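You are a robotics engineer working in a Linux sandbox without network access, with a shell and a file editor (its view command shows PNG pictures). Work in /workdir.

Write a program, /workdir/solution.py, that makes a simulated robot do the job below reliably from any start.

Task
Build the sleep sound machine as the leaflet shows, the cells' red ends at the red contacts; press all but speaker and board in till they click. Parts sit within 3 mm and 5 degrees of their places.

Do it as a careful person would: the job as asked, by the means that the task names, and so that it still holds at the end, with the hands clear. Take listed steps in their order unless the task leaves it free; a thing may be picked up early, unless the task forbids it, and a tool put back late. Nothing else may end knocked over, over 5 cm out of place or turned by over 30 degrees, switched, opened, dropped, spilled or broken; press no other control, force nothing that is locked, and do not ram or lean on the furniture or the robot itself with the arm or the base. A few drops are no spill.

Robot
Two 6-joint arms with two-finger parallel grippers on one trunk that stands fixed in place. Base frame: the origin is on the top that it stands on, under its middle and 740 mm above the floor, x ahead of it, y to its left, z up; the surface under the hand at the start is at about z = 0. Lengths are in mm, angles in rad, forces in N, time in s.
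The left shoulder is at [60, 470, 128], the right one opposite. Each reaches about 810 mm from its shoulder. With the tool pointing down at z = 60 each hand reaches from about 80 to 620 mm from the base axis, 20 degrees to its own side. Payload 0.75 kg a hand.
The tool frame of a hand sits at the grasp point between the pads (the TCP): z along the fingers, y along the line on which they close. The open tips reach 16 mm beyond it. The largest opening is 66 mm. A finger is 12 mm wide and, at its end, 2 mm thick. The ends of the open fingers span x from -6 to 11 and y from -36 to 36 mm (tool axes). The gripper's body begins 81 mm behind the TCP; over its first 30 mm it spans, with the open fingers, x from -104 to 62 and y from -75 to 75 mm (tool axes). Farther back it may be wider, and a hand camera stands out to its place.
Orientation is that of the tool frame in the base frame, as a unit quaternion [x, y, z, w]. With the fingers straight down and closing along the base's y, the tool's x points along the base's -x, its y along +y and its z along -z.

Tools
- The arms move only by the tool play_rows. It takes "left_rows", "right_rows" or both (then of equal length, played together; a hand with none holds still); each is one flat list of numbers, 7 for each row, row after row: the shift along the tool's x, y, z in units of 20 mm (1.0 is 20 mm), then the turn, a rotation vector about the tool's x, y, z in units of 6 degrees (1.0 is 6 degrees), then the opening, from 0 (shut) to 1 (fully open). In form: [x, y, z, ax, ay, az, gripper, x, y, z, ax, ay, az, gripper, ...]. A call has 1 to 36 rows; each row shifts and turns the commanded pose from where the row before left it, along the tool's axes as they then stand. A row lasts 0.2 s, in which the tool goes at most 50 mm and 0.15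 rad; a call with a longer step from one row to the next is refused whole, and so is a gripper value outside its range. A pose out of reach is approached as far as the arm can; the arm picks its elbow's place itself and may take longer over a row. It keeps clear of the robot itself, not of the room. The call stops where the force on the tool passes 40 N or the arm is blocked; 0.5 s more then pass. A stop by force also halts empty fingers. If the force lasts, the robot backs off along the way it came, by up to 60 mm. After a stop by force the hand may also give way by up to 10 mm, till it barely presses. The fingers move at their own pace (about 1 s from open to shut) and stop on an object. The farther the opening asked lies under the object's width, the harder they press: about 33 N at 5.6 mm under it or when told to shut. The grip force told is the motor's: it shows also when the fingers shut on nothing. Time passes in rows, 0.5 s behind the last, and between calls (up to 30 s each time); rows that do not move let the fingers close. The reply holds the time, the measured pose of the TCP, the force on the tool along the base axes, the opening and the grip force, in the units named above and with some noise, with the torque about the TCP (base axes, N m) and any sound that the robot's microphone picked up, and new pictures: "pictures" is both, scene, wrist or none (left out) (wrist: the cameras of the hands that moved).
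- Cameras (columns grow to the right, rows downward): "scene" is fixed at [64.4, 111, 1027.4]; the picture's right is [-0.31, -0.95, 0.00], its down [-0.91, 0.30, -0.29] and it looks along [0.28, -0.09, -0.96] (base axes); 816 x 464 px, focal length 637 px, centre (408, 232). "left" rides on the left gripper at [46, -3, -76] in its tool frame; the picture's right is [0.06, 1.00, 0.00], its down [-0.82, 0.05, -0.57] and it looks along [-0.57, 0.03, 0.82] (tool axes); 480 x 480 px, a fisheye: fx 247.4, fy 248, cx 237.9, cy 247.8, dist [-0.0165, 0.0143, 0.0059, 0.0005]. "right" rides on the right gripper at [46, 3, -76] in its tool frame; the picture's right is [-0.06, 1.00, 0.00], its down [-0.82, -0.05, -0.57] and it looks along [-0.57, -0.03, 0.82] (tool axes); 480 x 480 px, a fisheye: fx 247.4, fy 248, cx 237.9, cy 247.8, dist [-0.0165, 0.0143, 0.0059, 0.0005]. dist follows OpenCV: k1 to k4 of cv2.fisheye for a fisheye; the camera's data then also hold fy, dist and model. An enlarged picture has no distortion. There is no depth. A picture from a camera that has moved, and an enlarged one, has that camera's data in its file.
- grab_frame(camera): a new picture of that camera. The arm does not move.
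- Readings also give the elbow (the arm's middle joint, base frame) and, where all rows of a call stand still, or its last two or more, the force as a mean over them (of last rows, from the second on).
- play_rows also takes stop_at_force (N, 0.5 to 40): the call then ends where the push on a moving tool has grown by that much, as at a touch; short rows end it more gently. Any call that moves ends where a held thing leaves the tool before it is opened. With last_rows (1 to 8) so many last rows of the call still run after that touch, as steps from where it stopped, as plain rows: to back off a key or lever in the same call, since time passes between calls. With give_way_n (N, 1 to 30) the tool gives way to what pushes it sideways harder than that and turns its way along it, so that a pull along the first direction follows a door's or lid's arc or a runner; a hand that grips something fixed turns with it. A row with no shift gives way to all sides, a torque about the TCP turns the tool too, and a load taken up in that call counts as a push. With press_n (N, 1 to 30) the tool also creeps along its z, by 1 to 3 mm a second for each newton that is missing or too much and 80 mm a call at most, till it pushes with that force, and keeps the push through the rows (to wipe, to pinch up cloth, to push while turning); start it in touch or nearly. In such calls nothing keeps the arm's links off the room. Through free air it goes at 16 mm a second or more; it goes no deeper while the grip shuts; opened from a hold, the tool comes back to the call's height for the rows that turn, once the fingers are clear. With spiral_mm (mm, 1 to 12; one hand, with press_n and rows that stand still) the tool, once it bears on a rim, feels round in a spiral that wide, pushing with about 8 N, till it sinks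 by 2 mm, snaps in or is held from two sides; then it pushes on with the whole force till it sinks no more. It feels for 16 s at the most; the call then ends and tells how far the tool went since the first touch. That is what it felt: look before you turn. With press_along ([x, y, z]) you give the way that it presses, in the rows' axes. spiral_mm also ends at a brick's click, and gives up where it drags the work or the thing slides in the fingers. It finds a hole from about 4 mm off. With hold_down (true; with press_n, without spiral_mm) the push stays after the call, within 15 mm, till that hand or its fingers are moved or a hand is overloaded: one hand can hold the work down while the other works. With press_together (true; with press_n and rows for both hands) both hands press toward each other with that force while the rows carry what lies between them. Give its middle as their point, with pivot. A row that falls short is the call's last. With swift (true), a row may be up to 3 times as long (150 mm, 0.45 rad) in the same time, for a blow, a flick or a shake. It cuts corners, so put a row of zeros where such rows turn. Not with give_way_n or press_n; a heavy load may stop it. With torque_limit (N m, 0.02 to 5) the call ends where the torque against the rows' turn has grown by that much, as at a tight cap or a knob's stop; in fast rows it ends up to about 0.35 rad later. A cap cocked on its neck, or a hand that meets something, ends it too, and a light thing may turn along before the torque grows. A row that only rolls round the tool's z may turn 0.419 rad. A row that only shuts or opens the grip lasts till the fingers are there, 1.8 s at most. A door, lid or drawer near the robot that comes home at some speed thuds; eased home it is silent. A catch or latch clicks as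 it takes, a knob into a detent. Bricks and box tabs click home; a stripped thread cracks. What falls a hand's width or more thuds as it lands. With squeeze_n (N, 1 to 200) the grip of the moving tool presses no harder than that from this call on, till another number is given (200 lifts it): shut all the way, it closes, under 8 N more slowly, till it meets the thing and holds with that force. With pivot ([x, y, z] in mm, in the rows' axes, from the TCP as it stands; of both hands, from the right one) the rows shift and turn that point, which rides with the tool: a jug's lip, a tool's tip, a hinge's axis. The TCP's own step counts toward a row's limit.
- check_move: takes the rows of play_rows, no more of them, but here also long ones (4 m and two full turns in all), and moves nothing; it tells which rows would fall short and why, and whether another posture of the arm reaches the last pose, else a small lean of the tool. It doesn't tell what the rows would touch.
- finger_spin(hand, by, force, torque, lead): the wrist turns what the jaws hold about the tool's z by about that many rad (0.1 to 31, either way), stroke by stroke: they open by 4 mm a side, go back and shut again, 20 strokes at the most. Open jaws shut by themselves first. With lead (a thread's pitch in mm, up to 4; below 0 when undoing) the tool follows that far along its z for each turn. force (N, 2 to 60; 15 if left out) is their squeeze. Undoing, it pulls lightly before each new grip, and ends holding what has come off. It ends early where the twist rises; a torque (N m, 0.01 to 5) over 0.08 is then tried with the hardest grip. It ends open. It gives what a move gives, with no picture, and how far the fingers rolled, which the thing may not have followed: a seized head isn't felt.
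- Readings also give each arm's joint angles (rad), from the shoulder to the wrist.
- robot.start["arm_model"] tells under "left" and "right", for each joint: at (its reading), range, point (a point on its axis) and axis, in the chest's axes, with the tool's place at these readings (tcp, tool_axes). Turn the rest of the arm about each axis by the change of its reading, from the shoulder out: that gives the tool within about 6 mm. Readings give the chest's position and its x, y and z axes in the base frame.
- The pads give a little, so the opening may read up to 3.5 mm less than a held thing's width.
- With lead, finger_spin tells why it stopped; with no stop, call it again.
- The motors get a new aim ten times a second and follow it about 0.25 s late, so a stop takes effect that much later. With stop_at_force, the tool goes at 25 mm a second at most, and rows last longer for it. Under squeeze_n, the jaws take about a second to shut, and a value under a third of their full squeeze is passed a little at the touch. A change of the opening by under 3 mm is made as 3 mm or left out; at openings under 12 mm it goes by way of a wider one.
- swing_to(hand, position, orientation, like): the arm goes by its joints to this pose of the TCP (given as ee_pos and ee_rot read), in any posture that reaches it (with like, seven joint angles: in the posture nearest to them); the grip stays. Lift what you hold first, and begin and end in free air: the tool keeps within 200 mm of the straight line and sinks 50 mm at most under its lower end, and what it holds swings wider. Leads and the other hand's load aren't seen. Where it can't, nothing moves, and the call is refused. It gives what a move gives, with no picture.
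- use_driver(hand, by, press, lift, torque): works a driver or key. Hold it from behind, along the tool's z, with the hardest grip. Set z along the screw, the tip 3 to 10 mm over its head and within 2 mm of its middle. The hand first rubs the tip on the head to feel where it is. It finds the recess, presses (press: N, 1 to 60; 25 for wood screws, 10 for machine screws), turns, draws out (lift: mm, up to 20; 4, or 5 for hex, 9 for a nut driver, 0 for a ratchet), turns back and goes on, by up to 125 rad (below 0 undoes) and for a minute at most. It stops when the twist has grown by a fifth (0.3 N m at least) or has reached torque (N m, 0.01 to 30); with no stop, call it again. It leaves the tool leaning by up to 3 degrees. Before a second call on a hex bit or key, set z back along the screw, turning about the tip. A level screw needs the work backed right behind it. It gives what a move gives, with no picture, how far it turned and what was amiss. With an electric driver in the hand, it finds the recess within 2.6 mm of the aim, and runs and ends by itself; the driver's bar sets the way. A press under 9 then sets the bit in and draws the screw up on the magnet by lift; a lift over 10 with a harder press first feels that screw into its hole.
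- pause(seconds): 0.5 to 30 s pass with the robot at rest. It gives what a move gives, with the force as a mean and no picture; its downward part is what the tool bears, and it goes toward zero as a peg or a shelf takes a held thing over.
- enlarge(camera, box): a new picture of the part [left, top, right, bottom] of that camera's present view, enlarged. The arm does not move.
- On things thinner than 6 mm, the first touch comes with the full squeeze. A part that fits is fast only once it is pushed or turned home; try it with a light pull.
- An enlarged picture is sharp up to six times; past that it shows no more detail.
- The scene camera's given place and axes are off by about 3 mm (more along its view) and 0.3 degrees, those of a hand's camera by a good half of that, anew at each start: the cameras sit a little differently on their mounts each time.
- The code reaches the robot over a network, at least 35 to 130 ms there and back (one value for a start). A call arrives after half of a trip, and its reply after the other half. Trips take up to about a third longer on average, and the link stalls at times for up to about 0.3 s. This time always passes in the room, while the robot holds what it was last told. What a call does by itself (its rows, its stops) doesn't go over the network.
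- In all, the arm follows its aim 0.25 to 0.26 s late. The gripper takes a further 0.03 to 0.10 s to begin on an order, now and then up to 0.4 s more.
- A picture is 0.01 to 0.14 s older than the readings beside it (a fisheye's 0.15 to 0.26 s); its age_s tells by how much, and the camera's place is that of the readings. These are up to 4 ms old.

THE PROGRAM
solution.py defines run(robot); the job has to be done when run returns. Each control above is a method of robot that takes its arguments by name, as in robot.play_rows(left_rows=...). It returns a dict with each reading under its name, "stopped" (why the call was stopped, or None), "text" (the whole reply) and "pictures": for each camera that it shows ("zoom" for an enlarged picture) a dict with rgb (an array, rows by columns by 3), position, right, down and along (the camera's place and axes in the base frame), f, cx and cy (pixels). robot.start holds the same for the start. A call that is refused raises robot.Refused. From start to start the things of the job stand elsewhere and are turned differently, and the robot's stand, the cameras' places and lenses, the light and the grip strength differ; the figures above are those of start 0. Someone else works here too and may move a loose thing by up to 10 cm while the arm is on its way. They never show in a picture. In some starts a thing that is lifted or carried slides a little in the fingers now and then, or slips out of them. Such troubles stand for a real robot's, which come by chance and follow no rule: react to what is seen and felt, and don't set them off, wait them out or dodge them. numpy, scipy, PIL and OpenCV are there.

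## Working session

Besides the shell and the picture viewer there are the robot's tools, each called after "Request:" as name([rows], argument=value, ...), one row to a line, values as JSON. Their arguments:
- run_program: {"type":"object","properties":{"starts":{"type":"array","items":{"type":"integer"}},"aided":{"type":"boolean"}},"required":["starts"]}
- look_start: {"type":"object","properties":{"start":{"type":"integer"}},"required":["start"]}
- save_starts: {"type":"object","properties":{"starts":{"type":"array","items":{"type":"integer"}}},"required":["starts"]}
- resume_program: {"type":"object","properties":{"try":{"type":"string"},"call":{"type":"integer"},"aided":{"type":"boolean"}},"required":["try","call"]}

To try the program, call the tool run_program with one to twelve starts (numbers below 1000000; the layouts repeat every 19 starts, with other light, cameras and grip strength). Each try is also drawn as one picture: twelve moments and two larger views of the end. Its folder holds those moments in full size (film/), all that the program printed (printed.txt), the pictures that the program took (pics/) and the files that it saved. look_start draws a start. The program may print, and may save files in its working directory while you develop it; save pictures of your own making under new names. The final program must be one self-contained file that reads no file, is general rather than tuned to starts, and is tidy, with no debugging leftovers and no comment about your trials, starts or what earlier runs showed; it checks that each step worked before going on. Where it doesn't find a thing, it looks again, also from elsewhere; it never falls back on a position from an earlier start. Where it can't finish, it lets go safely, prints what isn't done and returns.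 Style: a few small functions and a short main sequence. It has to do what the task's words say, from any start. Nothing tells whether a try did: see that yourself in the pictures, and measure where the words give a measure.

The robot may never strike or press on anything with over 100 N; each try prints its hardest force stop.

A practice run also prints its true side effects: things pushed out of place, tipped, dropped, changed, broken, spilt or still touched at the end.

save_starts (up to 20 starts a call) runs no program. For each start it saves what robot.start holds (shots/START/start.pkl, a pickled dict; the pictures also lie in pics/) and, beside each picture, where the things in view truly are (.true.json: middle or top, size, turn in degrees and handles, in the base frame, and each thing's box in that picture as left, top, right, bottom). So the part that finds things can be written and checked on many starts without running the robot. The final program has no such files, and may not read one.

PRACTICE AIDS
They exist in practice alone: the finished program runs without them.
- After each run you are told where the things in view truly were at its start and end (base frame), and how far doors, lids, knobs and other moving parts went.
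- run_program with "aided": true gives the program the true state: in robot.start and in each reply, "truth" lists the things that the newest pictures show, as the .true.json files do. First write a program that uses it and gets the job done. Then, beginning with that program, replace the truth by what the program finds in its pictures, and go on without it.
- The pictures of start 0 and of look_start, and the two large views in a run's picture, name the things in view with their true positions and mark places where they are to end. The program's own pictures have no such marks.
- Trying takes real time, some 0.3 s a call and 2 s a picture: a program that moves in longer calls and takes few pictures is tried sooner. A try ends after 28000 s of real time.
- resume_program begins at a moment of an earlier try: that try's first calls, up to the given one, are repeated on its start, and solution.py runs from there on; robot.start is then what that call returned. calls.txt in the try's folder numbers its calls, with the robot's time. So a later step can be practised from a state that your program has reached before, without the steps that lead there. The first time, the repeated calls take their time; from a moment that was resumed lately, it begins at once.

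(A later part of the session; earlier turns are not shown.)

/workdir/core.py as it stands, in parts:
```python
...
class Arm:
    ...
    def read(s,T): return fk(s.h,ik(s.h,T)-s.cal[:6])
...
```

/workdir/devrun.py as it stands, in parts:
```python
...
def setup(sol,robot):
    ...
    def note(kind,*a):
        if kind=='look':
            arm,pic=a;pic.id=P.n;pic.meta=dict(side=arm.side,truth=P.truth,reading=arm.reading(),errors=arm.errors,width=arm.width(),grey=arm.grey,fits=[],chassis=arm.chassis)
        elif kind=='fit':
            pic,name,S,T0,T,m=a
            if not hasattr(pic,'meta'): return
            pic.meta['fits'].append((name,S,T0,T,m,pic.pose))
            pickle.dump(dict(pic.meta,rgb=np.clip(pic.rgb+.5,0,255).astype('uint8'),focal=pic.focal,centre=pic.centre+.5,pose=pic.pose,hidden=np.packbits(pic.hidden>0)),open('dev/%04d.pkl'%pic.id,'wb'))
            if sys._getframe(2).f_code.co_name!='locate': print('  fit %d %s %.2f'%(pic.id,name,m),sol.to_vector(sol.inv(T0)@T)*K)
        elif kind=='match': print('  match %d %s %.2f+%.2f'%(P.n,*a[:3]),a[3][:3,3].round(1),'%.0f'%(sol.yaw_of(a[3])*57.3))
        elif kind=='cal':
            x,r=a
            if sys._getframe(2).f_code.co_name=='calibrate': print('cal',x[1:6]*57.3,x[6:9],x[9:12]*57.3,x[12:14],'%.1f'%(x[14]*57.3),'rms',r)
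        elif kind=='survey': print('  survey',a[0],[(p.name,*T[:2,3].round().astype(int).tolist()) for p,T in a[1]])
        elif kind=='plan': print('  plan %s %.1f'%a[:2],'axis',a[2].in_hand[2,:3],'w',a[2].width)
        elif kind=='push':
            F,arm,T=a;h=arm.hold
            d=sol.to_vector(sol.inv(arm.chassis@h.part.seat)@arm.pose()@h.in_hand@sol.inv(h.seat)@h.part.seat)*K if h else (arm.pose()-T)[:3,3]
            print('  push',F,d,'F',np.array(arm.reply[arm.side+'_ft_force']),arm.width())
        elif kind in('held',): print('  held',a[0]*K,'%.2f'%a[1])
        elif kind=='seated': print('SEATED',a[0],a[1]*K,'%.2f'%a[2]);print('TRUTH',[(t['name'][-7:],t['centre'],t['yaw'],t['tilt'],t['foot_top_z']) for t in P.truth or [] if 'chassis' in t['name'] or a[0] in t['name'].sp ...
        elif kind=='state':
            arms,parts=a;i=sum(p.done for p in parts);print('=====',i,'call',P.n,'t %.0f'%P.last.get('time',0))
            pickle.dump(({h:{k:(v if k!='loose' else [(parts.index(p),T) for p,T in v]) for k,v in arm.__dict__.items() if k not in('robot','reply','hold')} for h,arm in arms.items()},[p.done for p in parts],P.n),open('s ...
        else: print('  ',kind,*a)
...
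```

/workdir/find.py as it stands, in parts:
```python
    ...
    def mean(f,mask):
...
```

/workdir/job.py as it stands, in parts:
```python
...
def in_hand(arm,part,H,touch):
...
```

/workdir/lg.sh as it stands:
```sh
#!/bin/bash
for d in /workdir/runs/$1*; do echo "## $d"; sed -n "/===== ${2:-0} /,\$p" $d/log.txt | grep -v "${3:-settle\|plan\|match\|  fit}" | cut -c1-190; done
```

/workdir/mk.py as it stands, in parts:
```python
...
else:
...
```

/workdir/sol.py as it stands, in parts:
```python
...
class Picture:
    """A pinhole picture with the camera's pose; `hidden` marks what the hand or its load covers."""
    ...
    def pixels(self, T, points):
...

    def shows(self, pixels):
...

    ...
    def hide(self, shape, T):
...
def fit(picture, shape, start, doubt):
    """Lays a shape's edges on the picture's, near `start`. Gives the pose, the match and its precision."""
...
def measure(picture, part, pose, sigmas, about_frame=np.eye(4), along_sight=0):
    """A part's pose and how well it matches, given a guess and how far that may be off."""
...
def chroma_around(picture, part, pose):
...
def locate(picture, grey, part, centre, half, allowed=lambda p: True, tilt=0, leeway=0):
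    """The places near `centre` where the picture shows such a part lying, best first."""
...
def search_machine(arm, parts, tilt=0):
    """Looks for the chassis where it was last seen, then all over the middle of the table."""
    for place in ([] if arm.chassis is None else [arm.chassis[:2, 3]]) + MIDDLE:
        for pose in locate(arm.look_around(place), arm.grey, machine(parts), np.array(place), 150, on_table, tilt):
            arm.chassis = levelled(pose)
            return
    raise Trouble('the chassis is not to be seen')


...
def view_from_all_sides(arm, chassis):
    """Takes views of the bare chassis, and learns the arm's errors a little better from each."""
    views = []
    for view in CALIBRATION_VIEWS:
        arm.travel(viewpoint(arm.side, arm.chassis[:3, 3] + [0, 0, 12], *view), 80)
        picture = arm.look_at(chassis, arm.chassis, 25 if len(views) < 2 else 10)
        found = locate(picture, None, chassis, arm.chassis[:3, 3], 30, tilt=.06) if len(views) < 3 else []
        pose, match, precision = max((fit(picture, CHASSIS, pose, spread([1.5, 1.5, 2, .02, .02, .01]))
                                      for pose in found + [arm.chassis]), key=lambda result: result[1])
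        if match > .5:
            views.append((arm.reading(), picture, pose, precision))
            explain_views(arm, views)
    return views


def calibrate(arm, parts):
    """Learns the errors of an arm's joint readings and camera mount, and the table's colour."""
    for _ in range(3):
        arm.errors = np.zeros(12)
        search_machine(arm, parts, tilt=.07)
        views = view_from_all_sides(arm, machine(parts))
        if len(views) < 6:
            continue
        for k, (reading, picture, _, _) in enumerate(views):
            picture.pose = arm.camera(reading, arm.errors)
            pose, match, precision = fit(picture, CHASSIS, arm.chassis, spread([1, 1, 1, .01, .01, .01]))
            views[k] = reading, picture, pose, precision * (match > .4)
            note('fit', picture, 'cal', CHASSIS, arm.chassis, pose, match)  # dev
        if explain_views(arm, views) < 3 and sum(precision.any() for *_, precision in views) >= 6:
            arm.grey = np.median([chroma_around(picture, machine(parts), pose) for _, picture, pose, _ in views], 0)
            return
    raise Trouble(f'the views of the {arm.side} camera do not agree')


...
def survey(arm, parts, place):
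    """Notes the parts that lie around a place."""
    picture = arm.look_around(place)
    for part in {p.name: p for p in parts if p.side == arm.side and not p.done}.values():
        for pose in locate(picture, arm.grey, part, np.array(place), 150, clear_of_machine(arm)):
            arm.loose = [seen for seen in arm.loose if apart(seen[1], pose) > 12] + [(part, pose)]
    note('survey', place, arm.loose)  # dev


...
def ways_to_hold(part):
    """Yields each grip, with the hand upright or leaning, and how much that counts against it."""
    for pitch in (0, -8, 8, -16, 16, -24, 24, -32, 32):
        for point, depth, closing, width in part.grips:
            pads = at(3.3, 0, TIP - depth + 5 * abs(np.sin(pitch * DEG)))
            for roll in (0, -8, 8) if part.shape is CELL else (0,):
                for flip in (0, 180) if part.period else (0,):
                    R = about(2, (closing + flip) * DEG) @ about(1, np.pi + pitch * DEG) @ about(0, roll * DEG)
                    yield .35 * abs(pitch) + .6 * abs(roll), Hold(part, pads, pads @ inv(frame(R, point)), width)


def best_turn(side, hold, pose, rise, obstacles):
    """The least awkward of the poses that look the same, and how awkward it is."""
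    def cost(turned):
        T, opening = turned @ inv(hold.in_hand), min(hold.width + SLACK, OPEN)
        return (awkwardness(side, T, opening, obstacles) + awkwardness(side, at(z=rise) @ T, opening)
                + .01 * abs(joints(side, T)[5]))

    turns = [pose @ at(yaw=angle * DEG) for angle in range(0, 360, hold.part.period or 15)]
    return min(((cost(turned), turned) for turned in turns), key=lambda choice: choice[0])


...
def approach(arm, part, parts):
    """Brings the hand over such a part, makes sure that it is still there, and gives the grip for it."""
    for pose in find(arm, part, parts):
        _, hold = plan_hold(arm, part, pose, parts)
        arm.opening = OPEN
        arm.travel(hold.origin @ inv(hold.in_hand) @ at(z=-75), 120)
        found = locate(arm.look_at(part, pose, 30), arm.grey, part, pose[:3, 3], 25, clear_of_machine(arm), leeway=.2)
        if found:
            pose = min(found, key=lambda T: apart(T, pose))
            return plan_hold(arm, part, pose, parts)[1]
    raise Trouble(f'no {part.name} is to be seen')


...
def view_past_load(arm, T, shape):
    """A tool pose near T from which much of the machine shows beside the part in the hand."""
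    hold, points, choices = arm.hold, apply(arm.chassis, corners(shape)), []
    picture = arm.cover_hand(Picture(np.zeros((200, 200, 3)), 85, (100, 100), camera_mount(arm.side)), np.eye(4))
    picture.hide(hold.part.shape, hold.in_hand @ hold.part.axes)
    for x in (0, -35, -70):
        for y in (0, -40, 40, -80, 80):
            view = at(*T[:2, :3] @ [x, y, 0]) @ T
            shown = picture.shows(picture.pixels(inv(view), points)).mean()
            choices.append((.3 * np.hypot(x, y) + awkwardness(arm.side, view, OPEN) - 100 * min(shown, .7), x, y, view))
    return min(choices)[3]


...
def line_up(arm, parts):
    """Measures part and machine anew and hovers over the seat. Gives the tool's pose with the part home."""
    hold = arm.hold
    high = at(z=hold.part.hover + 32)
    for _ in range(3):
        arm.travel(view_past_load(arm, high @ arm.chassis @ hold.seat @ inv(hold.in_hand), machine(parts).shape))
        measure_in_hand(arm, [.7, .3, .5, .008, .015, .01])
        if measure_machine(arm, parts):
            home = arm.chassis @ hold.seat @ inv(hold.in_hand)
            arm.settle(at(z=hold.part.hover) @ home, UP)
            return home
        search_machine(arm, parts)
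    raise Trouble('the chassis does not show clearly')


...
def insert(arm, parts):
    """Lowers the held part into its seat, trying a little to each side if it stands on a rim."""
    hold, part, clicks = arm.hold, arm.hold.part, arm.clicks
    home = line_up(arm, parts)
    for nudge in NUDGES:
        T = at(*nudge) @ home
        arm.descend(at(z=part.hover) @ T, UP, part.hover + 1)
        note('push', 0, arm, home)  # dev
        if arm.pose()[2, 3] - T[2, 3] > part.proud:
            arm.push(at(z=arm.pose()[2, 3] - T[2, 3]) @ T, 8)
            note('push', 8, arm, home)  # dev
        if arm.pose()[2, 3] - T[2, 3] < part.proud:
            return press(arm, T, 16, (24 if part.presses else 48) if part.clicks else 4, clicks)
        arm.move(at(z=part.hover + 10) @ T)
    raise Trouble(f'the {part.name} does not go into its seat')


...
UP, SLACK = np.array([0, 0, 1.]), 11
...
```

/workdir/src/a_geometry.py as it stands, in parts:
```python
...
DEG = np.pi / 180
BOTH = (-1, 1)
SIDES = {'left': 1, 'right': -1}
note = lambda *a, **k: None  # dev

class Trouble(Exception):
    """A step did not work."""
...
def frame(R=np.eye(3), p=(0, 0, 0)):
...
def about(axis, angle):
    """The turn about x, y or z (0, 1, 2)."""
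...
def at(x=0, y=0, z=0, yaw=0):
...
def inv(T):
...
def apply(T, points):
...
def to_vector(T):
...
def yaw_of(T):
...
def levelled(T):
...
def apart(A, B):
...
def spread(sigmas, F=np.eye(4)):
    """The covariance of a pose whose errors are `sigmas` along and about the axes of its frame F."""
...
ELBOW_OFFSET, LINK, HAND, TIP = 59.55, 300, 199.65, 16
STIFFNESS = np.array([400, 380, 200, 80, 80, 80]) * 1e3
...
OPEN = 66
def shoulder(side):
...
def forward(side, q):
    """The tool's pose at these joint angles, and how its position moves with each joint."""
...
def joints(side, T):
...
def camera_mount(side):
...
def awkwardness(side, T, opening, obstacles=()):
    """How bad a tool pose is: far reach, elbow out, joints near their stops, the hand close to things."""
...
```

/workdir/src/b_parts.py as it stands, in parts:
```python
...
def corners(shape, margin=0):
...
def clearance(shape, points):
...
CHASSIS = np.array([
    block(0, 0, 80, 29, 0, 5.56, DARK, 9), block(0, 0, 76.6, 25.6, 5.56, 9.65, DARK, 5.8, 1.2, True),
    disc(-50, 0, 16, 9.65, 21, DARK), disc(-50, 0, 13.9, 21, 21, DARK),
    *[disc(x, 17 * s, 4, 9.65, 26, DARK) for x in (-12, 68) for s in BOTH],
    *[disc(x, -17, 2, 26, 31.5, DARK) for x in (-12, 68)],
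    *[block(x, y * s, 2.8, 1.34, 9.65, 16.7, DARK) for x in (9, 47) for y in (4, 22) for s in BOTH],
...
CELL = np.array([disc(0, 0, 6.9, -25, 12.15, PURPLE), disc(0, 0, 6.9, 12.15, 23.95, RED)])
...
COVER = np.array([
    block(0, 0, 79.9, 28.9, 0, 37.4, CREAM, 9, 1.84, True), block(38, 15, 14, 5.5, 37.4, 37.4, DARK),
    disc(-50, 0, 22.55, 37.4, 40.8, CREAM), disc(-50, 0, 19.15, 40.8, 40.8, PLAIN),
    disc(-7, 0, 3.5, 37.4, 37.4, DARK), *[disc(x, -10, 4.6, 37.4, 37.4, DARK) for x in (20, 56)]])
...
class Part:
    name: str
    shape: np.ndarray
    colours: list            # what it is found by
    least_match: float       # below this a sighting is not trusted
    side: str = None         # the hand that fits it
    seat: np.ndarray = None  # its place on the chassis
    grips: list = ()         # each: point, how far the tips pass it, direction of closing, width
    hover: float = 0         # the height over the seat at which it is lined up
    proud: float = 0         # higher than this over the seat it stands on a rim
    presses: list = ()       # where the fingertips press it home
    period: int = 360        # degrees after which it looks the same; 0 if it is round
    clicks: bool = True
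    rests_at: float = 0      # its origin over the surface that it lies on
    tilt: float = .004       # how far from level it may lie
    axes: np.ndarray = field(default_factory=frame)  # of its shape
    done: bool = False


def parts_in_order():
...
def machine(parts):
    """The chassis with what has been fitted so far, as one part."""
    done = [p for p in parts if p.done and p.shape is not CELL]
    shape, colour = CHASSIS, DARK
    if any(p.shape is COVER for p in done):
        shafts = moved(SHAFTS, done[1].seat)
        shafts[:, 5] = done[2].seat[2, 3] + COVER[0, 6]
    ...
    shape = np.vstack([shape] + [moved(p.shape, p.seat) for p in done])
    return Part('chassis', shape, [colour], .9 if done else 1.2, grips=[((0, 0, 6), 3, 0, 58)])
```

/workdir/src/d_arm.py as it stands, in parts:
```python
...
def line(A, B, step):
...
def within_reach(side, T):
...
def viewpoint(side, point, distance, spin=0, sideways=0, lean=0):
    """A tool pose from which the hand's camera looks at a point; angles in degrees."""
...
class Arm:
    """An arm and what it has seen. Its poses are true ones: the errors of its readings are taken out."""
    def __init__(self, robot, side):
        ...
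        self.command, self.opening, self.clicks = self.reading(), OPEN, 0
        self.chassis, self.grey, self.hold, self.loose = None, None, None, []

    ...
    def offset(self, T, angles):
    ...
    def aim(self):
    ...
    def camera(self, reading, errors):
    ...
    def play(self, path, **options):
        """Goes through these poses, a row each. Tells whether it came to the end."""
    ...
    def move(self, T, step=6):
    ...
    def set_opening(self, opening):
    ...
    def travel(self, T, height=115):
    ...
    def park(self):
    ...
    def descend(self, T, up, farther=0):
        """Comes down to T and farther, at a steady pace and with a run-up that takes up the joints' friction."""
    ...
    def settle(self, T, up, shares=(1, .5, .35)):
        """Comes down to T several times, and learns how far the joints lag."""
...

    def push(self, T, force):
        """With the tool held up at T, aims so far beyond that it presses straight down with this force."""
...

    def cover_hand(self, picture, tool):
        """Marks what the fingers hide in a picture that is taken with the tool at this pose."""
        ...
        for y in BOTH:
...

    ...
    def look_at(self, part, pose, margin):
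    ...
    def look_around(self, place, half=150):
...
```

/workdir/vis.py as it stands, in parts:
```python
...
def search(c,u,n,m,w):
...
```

```bash
cd /workdir; ./lg.sh 027
```

```text
## /workdir/runs/027_start1
===== 0 call 38 t 121
  survey (290, 270) [('cell', 202, 337), ('cell', 246, 337), ('speaker', 223, 232), ('board', 351, 188)]
   grasp [-0.01 -0.33 -0.1 ]
   width 12.8
  held [-0.13 -0.01 -1.03 -0.53  0.32 -4.89] 0.86
  held [-0.01  0.03  0.12  0.03  0.05  0.14] 0.70
  push 0 [-0.07  0.78  4.36 -0.08  0.2  -0.21] F [-2.8  2.4 10.1] 12.8
   [58] heard: snap
  push 4 [ 0.28  0.26  1.36  0.    0.09 -0.34] F [ 0.2 -7.3  5.7] 12.8
  push 8 [ 0.28  0.26  1.16  0.    0.09 -0.34] F [ 0.  -1.2 11.1] 12.8
  push 12 [-0.06  0.13  0.17 -0.23  0.29 -0.28] F [ 0.2 -1.4 14.1] 12.8
  push 16 [-0.02  0.09  0.17 -0.    0.2  -0.34] F [ 0.  -2.3 17.5] 12.8
  push 1 [ 0.03  0.18  0.17 -0.15  0.29 -0.42] F [-0.3  0.6  5.7] 12.8
SEATED cell [ 0.1  -0.62  2.11 -0.9  -1.29 -1.22] 0.75
TRUTH [('chassis', [231.0, 22.0, 17.0], 168.0, 0, [0.0, 34.0]), ('um cell', [201.0, 16.0, 17.0], 167.0, 7, [9.0, 25.0]), ('um cell', [245.0, 338.0, 11.0], 90.0, 0, [4.0, 18.0])]
  push 4 [-0.3   0.23 -0.41] F [-1.2  0.   7.4] 0.0
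  push 8 [-0.2   0.33 -0.41] F [ 2.2 -5.8 15.1] 0.0
  push 12 [-0.19  0.33 -0.4 ] F [-0.4  0.7 13.9] 0.0
  push 16 [-0.19  0.53 -0.41] F [ 0.4  2.  18. ] 0.0
  push 20 [-0.09  0.73 -0.51] F [ 0.8 -2.1 23.8] 0.0
  push 1 [-0.1   1.33 -0.42] F [-0.1  1.5  6.2] 0.0
  push 4 [-1.29  0.98 -0.52] F [0.1 1.3 7.1] 0.0
  push 8 [-1.29  0.98 -0.51] F [-0.4  2.7 12.3] 0.0
  push 12 [-1.19  0.98 -0.61] F [ 0.4 -3.  16.7] 0.0
  push 16 [-1.19  0.98 -0.51] F [ 1.4 -4.3 20.6] 0.0
  push 20 [-1.19  1.08 -0.51] F [ 1.2 -4.7 22.2] 0.0
  push 1 [-1.29  0.99 -0.51] F [-0.8  1.5  6.3] 0.0
SEATED cell [ 0.03 -0.78  2.07 -0.6  -0.73 -0.94] 0.77
TRUTH [('chassis', [231.0, 22.0, 17.0], 167.0, 0, [0.0, 34.0]), ('um cell', [201.0, 16.0, 17.0], 167.0, 0, [10.0, 24.0]), ('um cell', [245.0, 338.0, 11.0], 90.0, 0, [4.0, 18.0])]
===== 1 call 90 t 250
   grasp [ 0.1  -0.81  0.25]
   width 12.6
  held [-0.02 -0.12 -0.43  0.02 -0.21 -0.19] 0.74
  held [ 0.04 -0.05 -0.28 -0.09 -0.31  0.22] 0.79
  push 0 [-0.17  0.38  3.19  0.07  0.14 -0.28] F [ 0.2 -1.6  8. ] 12.6
   [108] heard: snap
  push 4 [ 0.04 -0.01  1.7  -0.03  0.01 -0.31] F [ 1.9 -5.4  6. ] 12.6
  push 8 [ 0.08  0.    1.45  0.29 -0.19 -0.03] F [ 3.5 -7.5 12.5] 12.6
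  push 12 [ 0.08  0.    1.45  0.29 -0.19 -0.03] F [ 1.  -2.5 14.1] 12.6
  push 16 [ 0.1  -0.1   1.45  0.29 -0.19 -0.03] F [ 2.9 -4.8 18.9] 12.6
  push 1 [ 0.2  -0.1   1.44  0.18 -0.18 -0.03] F [-1.1  2.2  5.5] 12.6
SEATED cell [-0.3  -0.45  2.78 -0.34  0.89 -0.05] 0.83
TRUTH [('chassis', [231.0, 23.0, 17.0], 167.0, 0, [0.0, 34.0]), ('um cell', [200.0, 16.0, 17.0], 167.0, 0, [10.0, 24.0]), ('um cell', [206.0, 42.0, 17.0], 167.0, 0, [10.0, 24.0])]
  push 4 [ 0.04  0.3  -0.68] F [ 0.1 -0.8  9.9] 0.0
  push 8 [ 0.05  0.3  -0.67] F [ 1.5 -4.4 14.6] 0.0
  push 12 [-0.06  0.31 -0.67] F [ 0.2 -1.9 18.6] 0.0
  push 16 [-0.06  0.41 -0.67] F [ 1.1 -2.8 21.5] 0.0
  push 20 [-0.05  0.51 -0.67] F [ 3.5 -9.7 24.1] 0.0
  push 1 [-0.05  0.41 -0.67] F [-2.1  5.4  5.8] 0.0
  push 4 [-0.07 -0.38 -0.79] F [ 0.9 -1.2 10.7] 0.0
  push 8 [-0.06 -0.38 -0.78] F [ 2.1 -5.  15.1] 0.0
  push 12 [-0.06 -0.27 -0.78] F [ 1.9 -6.1 16.5] 0.0
  push 16 [-0.06 -0.27 -0.78] F [ 1.8 -3.5 19.8] 0.0
  push 20 [-0.05 -0.07 -0.77] F [ 0.7 -4.3 23.1] 0.0
  push 1 [-0.15 -0.07 -0.67] F [-2.   5.1  5.2] 0.0
SEATED cell [-0.19 -0.4   2.71 -0.46  0.72 -0.04] 0.75
TRUTH [('chassis', [230.0, 23.0, 17.0], 167.0, 0, [0.0, 34.0]), ('um cell', [200.0, 17.0, 17.0], 167.0, 0, [10.0, 24.0]), ('um cell', [206.0, 42.0, 17.0], 167.0, 0, [10.0, 24.0])]
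===== 2 call 140 t 356
Traceback (most recent call last):
  File "/workdir/devrun.py", line 57, in main
    else: sol.run(P)
          ~~~~~~~^^^
  File "sol.py", line 994, in run
    build(arms, parts)
    ~~~~~^^^^^^^^^^^^^
  File "sol.py", line 1005, in build
    mount(arms[part.side], part, parts)
    ~~~~~^^^^^^^^^^^^^^^^^^^^^^^^^^^^^^
  File "sol.py", line 972, in mount
    take(arm, approach(arm, part, parts))
    ~~~~^^^^^^^^^^^^^^^^^^^^^^^^^^^^^^^^^
  File "sol.py", line 845, in take
    raise Trouble(f'the {part.name} is no longer under the hand')
sol.Trouble: the speaker is no longer under the hand
END t 363 calls 144
```

```bash
cd /workdir; cat > src/e_job.py <<'E'
# ---------------------------------------------------------------- finding the chassis and the parts

MIDDLE = [(295, 25), (295, 160), (295, -110), (400, 25), (200, 25)]
STATIONS = {'left': [(290, 270), (410, 330), (170, 300), (300, 120), (320, 440), (430, 150)],
            'right': [(290, -230), (130, -290), (410, -290), (300, -80), (300, -400), (-20, -260), (170, -150)]}
CALIBRATION_VIEWS = [(210, 60, 0, 15), (180, 130, -20, 10), (170, 70, 20, 35), (160, 0, -25, 10),
                     (170, -70, -10, 40), (160, -130, 15, 0), (150, -20, 20, 10), (160, 110, 10, -10)]
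LIKELY_ERRORS = np.array([1e-5, .005, .005, .05, .05, .07, 1.5, 1.5, 3, .003, .003, .003])


def on_table(point):
    return point[0] < 480 and np.hypot(*point[:2]) > 100


def beside_machine(arm, point):
    return on_table(point) and clearance(CHASSIS[:1], apply(inv(arm.chassis), [[*point[:2], 0]])).min() > 3


def search_machine(arm, parts, tilt=0):
    """Looks for the chassis where it was last seen, then all over the middle of the table."""
    for place in ([] if arm.chassis is None else [arm.chassis[:2, 3]]) + MIDDLE:
        for pose in locate(arm.look_around(place), arm.grey, machine(parts), place, 150, on_table, tilt):
            arm.chassis = levelled(pose)
            return
    raise Trouble('the chassis is not to be seen')


def explain_views(arm, views):
    """Sets the errors and the chassis' place that explain the views best. Tells whether they do so well."""
    floor = np.diag(np.square([.2, .2, .2, .002, .002, .001]))
    weights = [np.linalg.inv(np.linalg.cholesky(4 * np.linalg.inv(precision + 1e-3 * np.eye(6)) + floor))
               for *_, precision in views]

    def misfits(x):
        each = [weight @ to_vector(inv(at(*x[12:14], yaw=x[14])) @ arm.camera(reading, x) @ inv(picture.pose) @ pose)
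                for (reading, picture, pose, _), weight in zip(views, weights)]
        return np.concatenate(each + [x[:12] / LIKELY_ERRORS])

    best = least_squares(misfits, np.r_[arm.errors, arm.chassis[:2, 3], yaw_of(arm.chassis)],
                         x_scale=np.r_[LIKELY_ERRORS, 1, 1, .01], loss='soft_l1')
    arm.errors, arm.chassis = best.x[:12], at(*best.x[12:14], yaw=best.x[14])
    note('cal', best.x, np.sqrt((best.fun.reshape(-1, 6) ** 2).mean(1)))  # dev
    return (best.fun.reshape(-1, 6) ** 2).mean(1).max() < 10


def view_from_all_sides(arm, chassis):
    """Takes views of the bare chassis, and learns the arm's errors a little better from each."""
    views = []
    for view in CALIBRATION_VIEWS:
        arm.travel(viewpoint(arm.side, arm.chassis[:3, 3] + [0, 0, 12], *view), 90)
        picture = arm.look_at(chassis, arm.chassis, 25 if len(views) < 2 else 10)
        found = locate(picture, None, chassis, arm.chassis[:2, 3], 30, tilt=.06) if len(views) < 3 else []
        pose, match, precision = max((fit(picture, CHASSIS, pose, spread([1.5, 1.5, 2, .02, .02, .01]))
                                      for pose in found + [arm.chassis]), key=lambda result: result[1])
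        if match > .5:
            views.append((arm.reading(), picture, pose, precision))
            if not explain_views(arm, views):
                return []
    return views


def calibrate(arm, parts):
    """Learns the errors of an arm's joint readings and camera mount, and the table's colour."""
    for _ in range(4):
        arm.errors = np.zeros(12)
        search_machine(arm, parts, tilt=.07)
        views = []
        for reading, picture, _, _ in view_from_all_sides(arm, machine(parts)):
            picture.pose = arm.camera(reading, arm.errors)
            pose, match, precision = fit(picture, CHASSIS, arm.chassis, spread([1, 1, 1, .01, .01, .01]))
            views += [(reading, picture, pose, precision)] if match > .5 else []
            note('fit', picture, 'cal', CHASSIS, arm.chassis, pose, match)  # dev
        if len(views) >= 7 and explain_views(arm, views):
            arm.grey = np.median([chroma_around(picture, machine(parts), pose) for _, picture, pose, _ in views], 0)
            return
    raise Trouble(f'the views of the {arm.side} camera do not agree')


def survey(arm, parts, place):
    """Notes the parts that lie around a place."""
    picture = arm.look_around(place)
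    for part in {p.name: p for p in parts if p.side == arm.side and not p.done}.values():
        for pose in locate(picture, arm.grey, part, place, 150, lambda point: beside_machine(arm, point)):
            arm.loose = [seen for seen in arm.loose if apart(seen[1], pose) > 12] + [(part, pose)]
    note('survey', place, arm.loose)  # dev


def find(arm, part, parts):
    """Where such a part has been seen. If nowhere, it looks at the places that are left to search."""
    while not any(kind.name == part.name for kind, _ in arm.loose):
        if not arm.to_search:
            raise Trouble(f'no {part.name} is to be seen')
        survey(arm, parts, arm.to_search.pop(0))
    _, pose = arm.loose.pop([kind.name for kind, _ in arm.loose].index(part.name))
    arm.to_search.insert(0, pose[:2, 3])
    return pose


# ---------------------------------------------------------------- picking

SLACK = 11


@dataclass
class Hold:
    part: Part
    pads: np.ndarray           # the point between the pads that touches the part, in the tool frame
    in_hand: np.ndarray        # the part's pose in the tool frame
    width: float
    origin: np.ndarray = None  # the part's pose where it is taken up
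    seat: np.ndarray = None    # and on the chassis, turned as suits the arm
    strain: float = 0          # how awkward the arm is at the seat


def ways_to_hold(part):
    """Yields each grip, with the hand upright or leaning, and how much that counts against it."""
    for pitch in (0, -8, 8, -16, 16, -24, 24, -32, 32):
        for point, depth, closing, width in part.grips:
            pads = at(3.3, 0, TIP - depth + 5 * abs(np.sin(pitch * DEG)))
            for roll in (0, -8, 8) if part.shape is CELL else (0,):
                for flip in (0, 180) if part.period else (0,):
                    R = about(2, (closing + flip) * DEG) @ about(1, np.pi + pitch * DEG) @ about(0, roll * DEG)
                    yield .35 * abs(pitch) + .6 * abs(roll), Hold(part, pads, pads @ inv(frame(R, point)), width)


def best_turn(side, hold, pose, rise, obstacles):
    """The least awkward of the poses that look the same, and how awkward it is."""
    def cost(turned):
        T, opening = turned @ inv(hold.in_hand), min(hold.width + SLACK, OPEN)
        return (awkwardness(side, T, opening, obstacles) + awkwardness(side, at(z=rise) @ T, opening)
                + .01 * abs(joints(side, T)[5]))

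    turns = [pose @ at(yaw=angle * DEG) for angle in range(0, 360, hold.part.period or 15)]
    return min(((cost(turned), turned) for turned in turns), key=lambda choice: choice[0])


def plan_hold(arm, part, pose, parts, chassis):
    """The grip that best suits both the place where the part lies and its seat."""
    loose = [(p.shape, T @ p.axes) for p, T in arm.loose if apart(T, pose) < 160]
    built, best = [(machine(parts).shape, chassis)], (np.inf, None)
    for cost, hold in ways_to_hold(part):
        if cost < best[0]:
            to_take, hold.origin = best_turn(arm.side, hold, pose, 30, loose)
            hold.strain, seat = best_turn(arm.side, hold, chassis @ part.seat, part.hover + 25, built)
            hold.seat = inv(chassis) @ seat
            best = min(best, (cost + to_take + hold.strain, hold), key=lambda choice: choice[0])
    note('plan', part.name, best[0], best[1])  # dev
    return best[1]


def approach(arm, part, parts):
    """Brings the hand over such a part, makes sure that it is still there, and gives the grip for it."""
    while True:
        pose = find(arm, part, parts)
        hold, arm.opening = plan_hold(arm, part, pose, parts, arm.chassis), OPEN
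        arm.travel(within_reach(arm.side, hold.origin @ inv(hold.in_hand) @ at(z=-75)))
        found = locate(arm.look_at(part, pose, 30), arm.grey, part, pose[:2, 3], 25, leeway=.2)
        if found:
            return plan_hold(arm, part, min(found, key=lambda T: apart(T, pose)), parts, arm.chassis)
        arm.misses += 1
        if arm.misses > 8:
            raise Trouble(f'no {part.name} is where it seemed to be')


def check_grip(arm, hold):
    if not -4 < arm.width() - hold.width < 1.5:
        raise Trouble(f'the fingers are {arm.width()} mm apart on the {hold.part.name}')


def grasp(arm, hold):
    """Measures a part from close above and closes the fingers on it."""
    part, tool = hold.part, inv(hold.in_hand)
    arm.opening = min(hold.width + SLACK, OPEN)
    hover = 8 + apply(part.axes, corners(part.shape))[:, 2].max() - apply(tool, [0, 0, TIP])[2]
    arm.travel(hold.origin @ at(z=hover + 14) @ tool, 85)
    sigmas = [1, 1, .2 + 12 * part.tilt, part.tilt / 3, part.tilt / 3, .03 if part.period else 1e-3]
    pose, match = measure(arm.look_at(part, hold.origin, 6), part, hold.origin, sigmas)
    if match < .3:
        raise Trouble(f'the {part.name} is no longer under the hand')
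    arm.settle(pose @ at(z=hover) @ tool, pose[:3, 2], (.8, .5))
    arm.descend(pose @ at(z=hover) @ tool, pose[:3, 2], hover)
    note('grasp', arm.pose()[:3, 3] - (pose @ tool)[:3, 3])  # dev
    centred = hold.in_hand[1, 3]
    hold.origin, hold.in_hand = pose, inv(arm.pose()) @ pose
    hold.in_hand[1, 3] = centred
    arm.set_opening(0)
    note('width', arm.width())  # dev
    check_grip(arm, hold)
    arm.hold = hold


def measure_in_hand(arm, sigmas):
    hold, tool = arm.hold, arm.pose()
    check_grip(arm, hold)
    pose = tool @ hold.in_hand
    pose, match = measure(arm.look_at(hold.part, pose, 8), hold.part, pose, sigmas, inv(hold.in_hand) @ hold.pads)
    note('held', to_vector(inv(hold.pads) @ inv(tool) @ pose @ inv(hold.in_hand) @ hold.pads), match)  # dev
    hold.in_hand = inv(tool) @ pose


def lift(arm):
    arm.move(arm.hold.origin @ at(z=40) @ inv(arm.hold.in_hand), 5)
    measure_in_hand(arm, [1, .5, .6, .008, .01, .02])


def release(arm):
    arm.set_opening(arm.width() + SLACK)
    arm.hold = None
    arm.move(at(z=48) @ arm.pose(), 4)


def let_go(arm):
    """Puts back what the hand still holds, or notes where it was lost, and rises."""
    if arm.hold and arm.width() > 3:
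        T = arm.hold.origin @ inv(arm.hold.in_hand)
        arm.travel(at(z=45) @ T)
        arm.descend(at(z=25) @ T, UP, 25)
        arm.bear(T, 3)
    elif arm.hold:
        arm.to_search.insert(0, arm.pose()[:2, 3])
    release(arm)


# ---------------------------------------------------------------- fitting

NUDGES = [(0, 0), (0, 0), (1, 0), (-1, 0), (0, 1), (0, -1), (1.5, 1.5), (-1.5, -1.5), (1.5, -1.5), (-1.5, 1.5)]


def view_past_load(arm, T, shape):
    """A tool pose near T from which much of the machine shows beside the part in the hand."""
    hold, points, choices = arm.hold, apply(arm.chassis, corners(shape)), []
    picture = arm.cover_hand(Picture(np.zeros((200, 200, 3)), 85, (100, 100), camera_mount(arm.side)), np.eye(4))
    picture.hide(hold.part.shape, hold.in_hand @ hold.part.axes)
    for x in (0, -35, -70):
        for y in (0, -40, 40, -80, 80):
            view = within_reach(arm.side, at(*T[:2, :3] @ [x, y, 0]) @ T)
            shown = picture.shows(picture.pixels(inv(view), points)).mean()
            choices.append((.3 * np.hypot(x, y) + awkwardness(arm.side, view, OPEN) - 100 * min(shown, .7), x, y, view))
    return min(choices)[3]


def measure_machine(arm, parts):
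    """Measures where the chassis now stands. Gives the picture, or None if it is not about where it was."""
    whole = machine(parts)
    picture = arm.look_at(whole, arm.chassis, 10)
    if arm.hold:
        picture.hide(arm.hold.part.shape, arm.pose() @ arm.hold.in_hand @ arm.hold.part.axes)
    pose, _ = measure(picture, whole, arm.chassis, [3, 3, .4, .003, .003, .04])
    pose, match = measure(picture, whole, levelled(pose), [.7, .7, .4, .003, .003, .01])
    if match > .45:
        arm.chassis = pose
        return picture


def line_up(arm, parts):
    """Measures part and machine anew and hovers over the seat. Gives the tool's pose with the part home."""
    hold = arm.hold
    for _ in range(3):
        above = at(z=hold.part.hover + 32) @ arm.chassis @ hold.seat @ inv(hold.in_hand)
        arm.travel(view_past_load(arm, above, machine(parts).shape))
        measure_in_hand(arm, [.7, .3, .5, .008, .015, .01])
        if measure_machine(arm, parts):
            home = arm.chassis @ hold.seat @ inv(hold.in_hand)
            arm.settle(at(z=hold.part.hover) @ home, UP)
            return home
        search_machine(arm, parts)
    raise Trouble('the chassis does not show clearly')


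def press(arm, T, least, most, clicks):
    """Pushes down at T ever harder: with `least` newtons, and on up to `most` till there is a new click."""
    for force in range(4, most + 1, 4):
        if not arm.bear(T, force) or (force >= least and arm.clicks > clicks):
            break
    arm.bear(T, 1)


def insert(arm, parts, clicks):
    """Lowers the held part into its seat, trying a little to each side if it stands on a rim."""
    part = arm.hold.part
    for k, nudge in enumerate(NUDGES):
        if k % 2 == 0:
            home = line_up(arm, parts)
        T = at(*nudge) @ home
        arm.descend(at(z=part.hover) @ T, UP, part.hover + 1)
        note('push', 0, arm, home)  # dev
        if arm.pose()[2, 3] - T[2, 3] > part.proud:
            arm.bear(T, 8)
        if arm.pose()[2, 3] - T[2, 3] < part.proud:
            return press(arm, T, 16, (24 if part.presses else 48) if part.clicks else 4, clicks)
        arm.move(at(z=part.hover + 15) @ T)
    raise Trouble(f'the {part.name} does not go into its seat')


def press_with_fingertips(arm, part, point, parts, clicks):
    spot, built = apply(arm.chassis @ part.seat, point), [(machine(parts).shape, at(z=-4) @ arm.chassis)]
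    poses = [(abs(pitch), frame(about(2, yaw * DEG) @ about(1, np.pi + pitch * DEG), spot)
              @ at(-3.3 + 5 * np.sign(pitch), 0, -TIP)) for pitch in (0, -8, 8, -16, 16, -24, 24) for yaw in range(0, 360, 15)]
    T = min(poses, key=lambda p: p[0] + awkwardness(arm.side, p[1], 0, built) + abs(joints(arm.side, p[1])[5]))[1]
    arm.opening = 0
    arm.travel(at(z=45) @ T, 100)
    arm.settle(at(z=12) @ T, UP, (.7,))
    arm.descend(at(z=12) @ T, UP, 12)
    press(arm, T, 20, 48, clicks)
    arm.move(at(z=35) @ T)


def inspect(arm, part, parts):
    """Looks at a part that has been let go in its seat."""
    for _ in range(2):
        arm.travel(viewpoint(arm.side, arm.chassis[:3, 3] + [0, 0, 25], 160, 60, 0, 15), 100)
        arm.set_opening(OPEN)
        picture = measure_machine(arm, parts)
        if picture:
            seat = arm.chassis @ part.seat
            pose, match = measure(picture, part, seat, [1.5, 1.5, 2, .03, .03, .03 if part.period else 1e-3])
            note('seated', part.name, to_vector(inv(seat) @ pose), match)  # dev
            return
        search_machine(arm, parts)
    raise Trouble('the chassis does not show clearly')


def bring_closer(arms, hold, parts):
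    """The other hand slides the machine toward the one that cannot reach a seat."""
    arm, (helper,) = arms[hold.part.side], [a for a in arms.values() if a.side != hold.part.side]
    way = (shoulder(arm.side) - arm.chassis[:3, 3])[:2]
    for distance in range(10, 160, 10):
        shift = at(*way * distance / np.linalg.norm(way))
        if plan_hold(arm, hold.part, hold.origin, parts, shift @ arm.chassis).strain < 25:
            break
    arm.park()
    search_machine(helper, parts)
    grasp(helper, plan_hold(helper, machine(parts), helper.chassis, parts, helper.chassis))
    T = shift @ helper.aim()
    helper.move(T, 2)
    helper.bear(T, 3)
    release(helper)
    helper.park()
    search_machine(arm, parts)


def mount(arms, part, parts):
    """Fits one part. Whatever goes wrong, it lets go, looks again and begins anew."""
    arm = arms[part.side]
    arm.to_search, arm.misses = list(STATIONS[arm.side]), 0
    for _ in range(6):
        try:
            hold, clicks = approach(arm, part, parts), arm.clicks
            if hold.strain > 60:
                bring_closer(arms, hold, parts)
                continue
            grasp(arm, hold)
            lift(arm)
            insert(arm, parts, clicks)
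            release(arm)
            part.done = True
            inspect(arm, part, parts)
            for point in part.presses:
                press_with_fingertips(arm, part, point, parts, clicks)
            if part.presses:
                inspect(arm, part, parts)
            if part.clicks and arm.clicks == clicks:
                print('NO CLICK')
            return
        except Trouble as why:
            print(f'{part.name}: {why}')
            part.done = False
            let_go(arm)
    raise Trouble(f'the {part.name} could not be fitted')


def run(robot):
    parts, arms = parts_in_order(), {side: Arm(robot, side) for side in SIDES}
    arms['left'].park()
    calibrate(arms['right'], parts)
    arms['right'].park()
    calibrate(arms['left'], parts)
    build(arms, parts)


def build(arms, parts):
    for part in parts:
        if part.done:
            continue
        note('state', arms, parts)  # dev
        if part.shape is COVER:
            arms['left'].park()
            search_machine(arms['right'], parts)
        mount(arms, part, parts)
    arms['right'].park()
E
python3 - <<'E'
p='/workdir/src/d_arm.py';s=open(p).read()
a=s.index("    def push");b=s.index("    def cover_hand")
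s=s[:a]+'''    def bear(self, T, force):
        """With the tool held up near T, aims so far beyond that the soft joints press straight down with this force."""
        rest = at(z=self.pose()[2, 3] - T[2, 3]) @ T
        gives = forward(self.side, joints(self.side, rest))[1] @ [0, 0, -force] / STIFFNESS
        done = self.play(line(self.aim(), self.offset(rest, gives), 3))  # dev
        note('push', force, self, T)  # dev
        return done  # dev
        return self.play(line(self.aim(), self.offset(rest, gives), 3))

'''+s[b:]
s=s.replace("self.chassis, self.grey, self.hold, self.loose = None, None, None, []","self.chassis, self.grey, self.hold, self.loose, self.to_search = None, None, None, [], []")
open(p,'w').write(s)
p='/workdir/src/a_geometry.py';s=open(p).read()
s=s.replace("BOTH = (-1, 1)\n","BOTH = (-1, 1)\nUP = np.array([0, 0, 1.])\n")
open(p,'w').write(s)
p='/workdir/src/b_parts.py';s=open(p).read()
s=s.replace("    seat: np.ndarray = None  # its place on the chassis","    seat: np.ndarray = field(default_factory=frame)  # its place on the chassis").replace("grips=[((0, 0, 6), 3, 0, 58)]","grips=[((0, 0, 7.5), 3, 0, width) for width in (58,)]")
open(p,'w').write(s)
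p='/workdir/devrun.py';s=open(p).read()
s=s.replace("            F,arm,T=a;h=arm.hold\n","            F,arm,T=a;h=arm.hold\n            if h and h.seat is None: h=None\n")
open(p,'w').write(s)
E
python3 mk.py dev
cat > st.py <<'E'
"""compact status of runs"""
import sys,glob,re
for d in sorted(sum([glob.glob('/workdir/runs/%s*'%a) for a in sys.argv[1:]],[])):
    L=open(d+'/log.txt').read();print('##',d.split('/')[-1],L.strip().split('\n')[-1])
    for sec in L.split('===== ')[1:]:
        ls=sec.split('\n');head=ls[0].split();o=[];held=True
        for i,l in enumerate(ls):
            m=re.match(r'  push (\d+) \[(.*?)\] F \[(.*?)\]',l)
            if m:
                v=[float(x) for x in m[2].split()];snap='snap' in ls[i-1] or 'click' in ls[i-1]
                if m[1]=='0': o.append('(%.1f,%.1f|%.1f)'%tuple(v[:3]))
                if snap: o.append('SNAP%s@%s/%.0f'%('h' if len(v)==6 else 'f',m[1],float(m[3].split()[2])))
                if m[1]=='1' and len(v)==6: o.append('z%.1f'%v[2])
            elif l.startswith('SEATED'): v=[float(x) for x in re.search(r'\[(.*?)\]',l)[1].split()];o.append('S[%.1f %.1f %.1f t%.0f m%s]'%(*v[:3],(v[3]**2+v[4]**2)**.5,l.split()[-1]))
            elif l.startswith('  held'):
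                v=[float(x) for x in re.search(r'\[(.*?)\]',l)[1].split()]
                if max(map(abs,v[:3]))>1.6 or max(map(abs,v[3:]))>2.5 or float(l.split()[-1])<.5: o.append(l.strip())
            elif re.match(r'   \[\d+\]',l) and not l.endswith(('heard: snap','heard: click')): o.append(l.strip()[:150])
            elif re.match(r'[a-zA-Z]',l) and not l.startswith(('TRUTH','END','cal ')) and i: o.append('!!'+l[:120])
        print(' ',head[0],'c'+head[2],*o)
E
```

```text
(no output)
```

Request:
run_program(starts=[1,5,2], aided=true)

```text
start 1: the program ran to its end; ended at 1066 s after 449 calls; force stops 0; side effects: none; picture: runs/028_start1/film.png
truly, at the start (base frame, mm): sound machine chassis middle [230.0, 22.0, 17.0], turned 168.0 degrees; small speaker middle [222.0, 233.0, 19.0], turned -90.0 degrees; circuit board middle [350.0, 190.0, 25.0], turned 140.0 degrees; lithium cell middle [200.0, 338.0, 11.0], turned -90.0 degrees; lithium cell middle [245.0, 338.0, 11.0], turned 90.0 degrees; sound machine cover middle [334.0, -208.0, 25.0], turned -86.0 degrees; speaker grille middle [228.0, -160.0, 12.0], turned -86.0 degrees; sound cartridge middle [272.0, -272.0, 23.0], turned -86.0 degrees; power button middle [262.0, -218.0, 11.0], turned -86.0 degrees; control knob middle [212.0, -216.0, 12.0], turned -86.0 degrees; control knob middle [-6.0, -233.0, 8.0], turned -46.0 degrees; cover tray middle [276.0, -212.0, 6.0], turned -86.0 degrees; leaflet middle [526.0, 63.0, 133.0], turned -92.0 degrees; cell tray middle [270.0, 285.0, 7.0], turned -90.0 degrees
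truly, at the end (base frame, mm): sound machine chassis middle [221.0, 34.0, 17.0], turned 160.0 degrees; small speaker middle [269.0, 16.0, 25.0], turned -90.0 degrees; circuit board middle [195.0, 43.0, 41.0], turned 160.0 degrees; lithium cell middle [190.0, 31.0, 17.0], turned 159.0 degrees; lithium cell middle [200.0, 56.0, 17.0], turned 160.0 degrees; sound machine cover middle [221.0, 34.0, 27.0], turned 160.0 degrees; speaker grille middle [268.0, 17.0, 49.0], turned -137.0 degrees; sound cartridge middle [180.0, 32.0, 48.0], turned -21.0 degrees; power button middle [228.0, 31.0, 51.0], turned -33.0 degrees; control knob middle [206.0, 50.0, 52.0], turned 43.0 degrees; control knob middle [172.0, 62.0, 52.0], turned 163.0 degrees; cell tray middle [270.0, 285.0, 7.0], turned -90.0 degrees; cover tray middle [274.0, -215.0, 6.0], turned -87.0 degrees; leaflet middle [526.0, 63.0, 133.0], turned -92.0 degrees

start 5: the program ran to its end; ended at 1210 s after 456 calls; force stops 0; side effects: none; picture: runs/028_start5/film.png
truly, at the start (base frame, mm): sound machine chassis middle [242.0, 107.0, 17.0], turned -15.0 degrees; small speaker middle [222.0, 237.0, 19.0], turned -93.0 degrees; circuit board middle [346.0, 226.0, 23.0], turned -36.0 degrees; lithium cell middle [204.0, 343.0, 11.0], turned -93.0 degrees; lithium cell middle [249.0, 341.0, 11.0], turned 87.0 degrees; sound machine cover middle [324.0, -195.0, 25.0], turned -95.0 degrees; speaker grille middle [226.0, -131.0, 12.0], turned -95.0 degrees; sound cartridge middle [254.0, -249.0, 23.0], turned -95.0 degrees; power button middle [251.0, -193.0, 11.0], turned -95.0 degrees; control knob middle [202.0, -184.0, 12.0], turned -95.0 degrees; control knob middle [76.0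, -319.0, 8.0], turned 20.0 degrees; leaflet middle [527.0, -12.0, 133.0], turned -92.0 degrees; cover tray middle [267.0, -190.0, 6.0], turned -95.0 degrees; cell tray middle [272.0, 287.0, 7.0], turned -93.0 degrees
truly, at the end (base frame, mm): sound machine chassis middle [237.0, 55.0, 17.0], turned -29.0 degrees; small speaker middle [194.0, 79.0, 25.0], turned -120.0 degrees; circuit board middle [261.0, 41.0, 41.0], turned -29.0 degrees; lithium cell middle [268.0, 53.0, 17.0], turned -30.0 degrees; lithium cell middle [255.0, 30.0, 17.0], turned -30.0 degrees; sound machine cover middle [237.0, 55.0, 27.0], turned -29.0 degrees; speaker grille middle [193.0, 79.0, 49.0], turned 116.0 degrees; sound cartridge middle [231.0, -251.0, 11.0], turned -101.0 degrees; power button middle [249.0, -195.0, 11.0], turned -95.0 degrees; control knob middle [199.0, -185.0, 12.0], turned -95.0 degrees; control knob middle [76.0, -319.0, 8.0], turned 20.0 degrees; cover tray middle [264.0, -191.0, 6.0], turned -95.0 degrees; cell tray middle [272.0, 287.0, 7.0], turned -93.0 degrees; leaflet middle [527.0, -12.0, 133.0], turned -92.0 degrees

start 2: the program ran to its end; ended at 1353 s after 580 calls; force stops 0; side effects: none; picture: runs/028_start2/film.png
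truly, at the start (base frame, mm): sound machine chassis middle [258.0, -24.0, 17.0], turned -89.0 degrees; small speaker middle [189.0, 190.0, 19.0], turned -88.0 degrees; circuit board middle [158.0, 345.0, 25.0], turned 170.0 degrees; lithium cell middle [163.0, 293.0, 11.0], turned -88.0 degrees; lithium cell middle [208.0, 296.0, 11.0], turned 92.0 degrees; sound machine cover middle [278.0, -265.0, 25.0], turned -90.0 degrees; speaker grille middle [175.0, -210.0, 12.0], turned -90.0 degrees; sound cartridge middle [212.0, -325.0, 23.0], turned -90.0 degrees; power button middle [205.0, -270.0, 11.0], turned -90.0 degrees; control knob middle [155.0, -265.0, 12.0], turned -90.0 degrees; control knob middle [70.0, -295.0, 8.0], turned 86.0 degrees; leaflet middle [501.0, -41.0, 133.0], turned -90.0 degrees; cover tray middle [220.0, -265.0, 6.0], turned -90.0 degrees; cell tray middle [235.0, 244.0, 7.0], turned -88.0 degrees
truly, at the end (base frame, mm): sound machine chassis middle [271.0, -54.0, 17.0], turned -105.0 degrees; small speaker middle [284.0, -6.0, 25.0], turned -106.0 degrees; circuit board middle [263.0, -80.0, 41.0], turned -103.0 degrees; lithium cell middle [252.0, -78.0, 17.0], turned -105.0 degrees; lithium cell middle [277.0, -85.0, 17.0], turned -105.0 degrees; sound machine cover middle [271.0, -54.0, 27.0], turned -105.0 degrees; speaker grille middle [284.0, -6.0, 49.0], turned 180.0 degrees; sound cartridge middle [275.0, -94.0, 48.0], turned -105.0 degrees; power button middle [271.0, -46.0, 50.0], turned -90.0 degrees; control knob middle [247.0, -105.0, 52.0], turned -106.0 degrees; control knob middle [255.0, -70.0, 52.0], turned 86.0 degrees; cell tray middle [235.0, 244.0, 7.0], turned -88.0 degrees; cover tray middle [220.0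, -266.0, 6.0], turned -91.0 degrees; leaflet middle [501.0, -41.0, 133.0], turned -90.0 degrees
```

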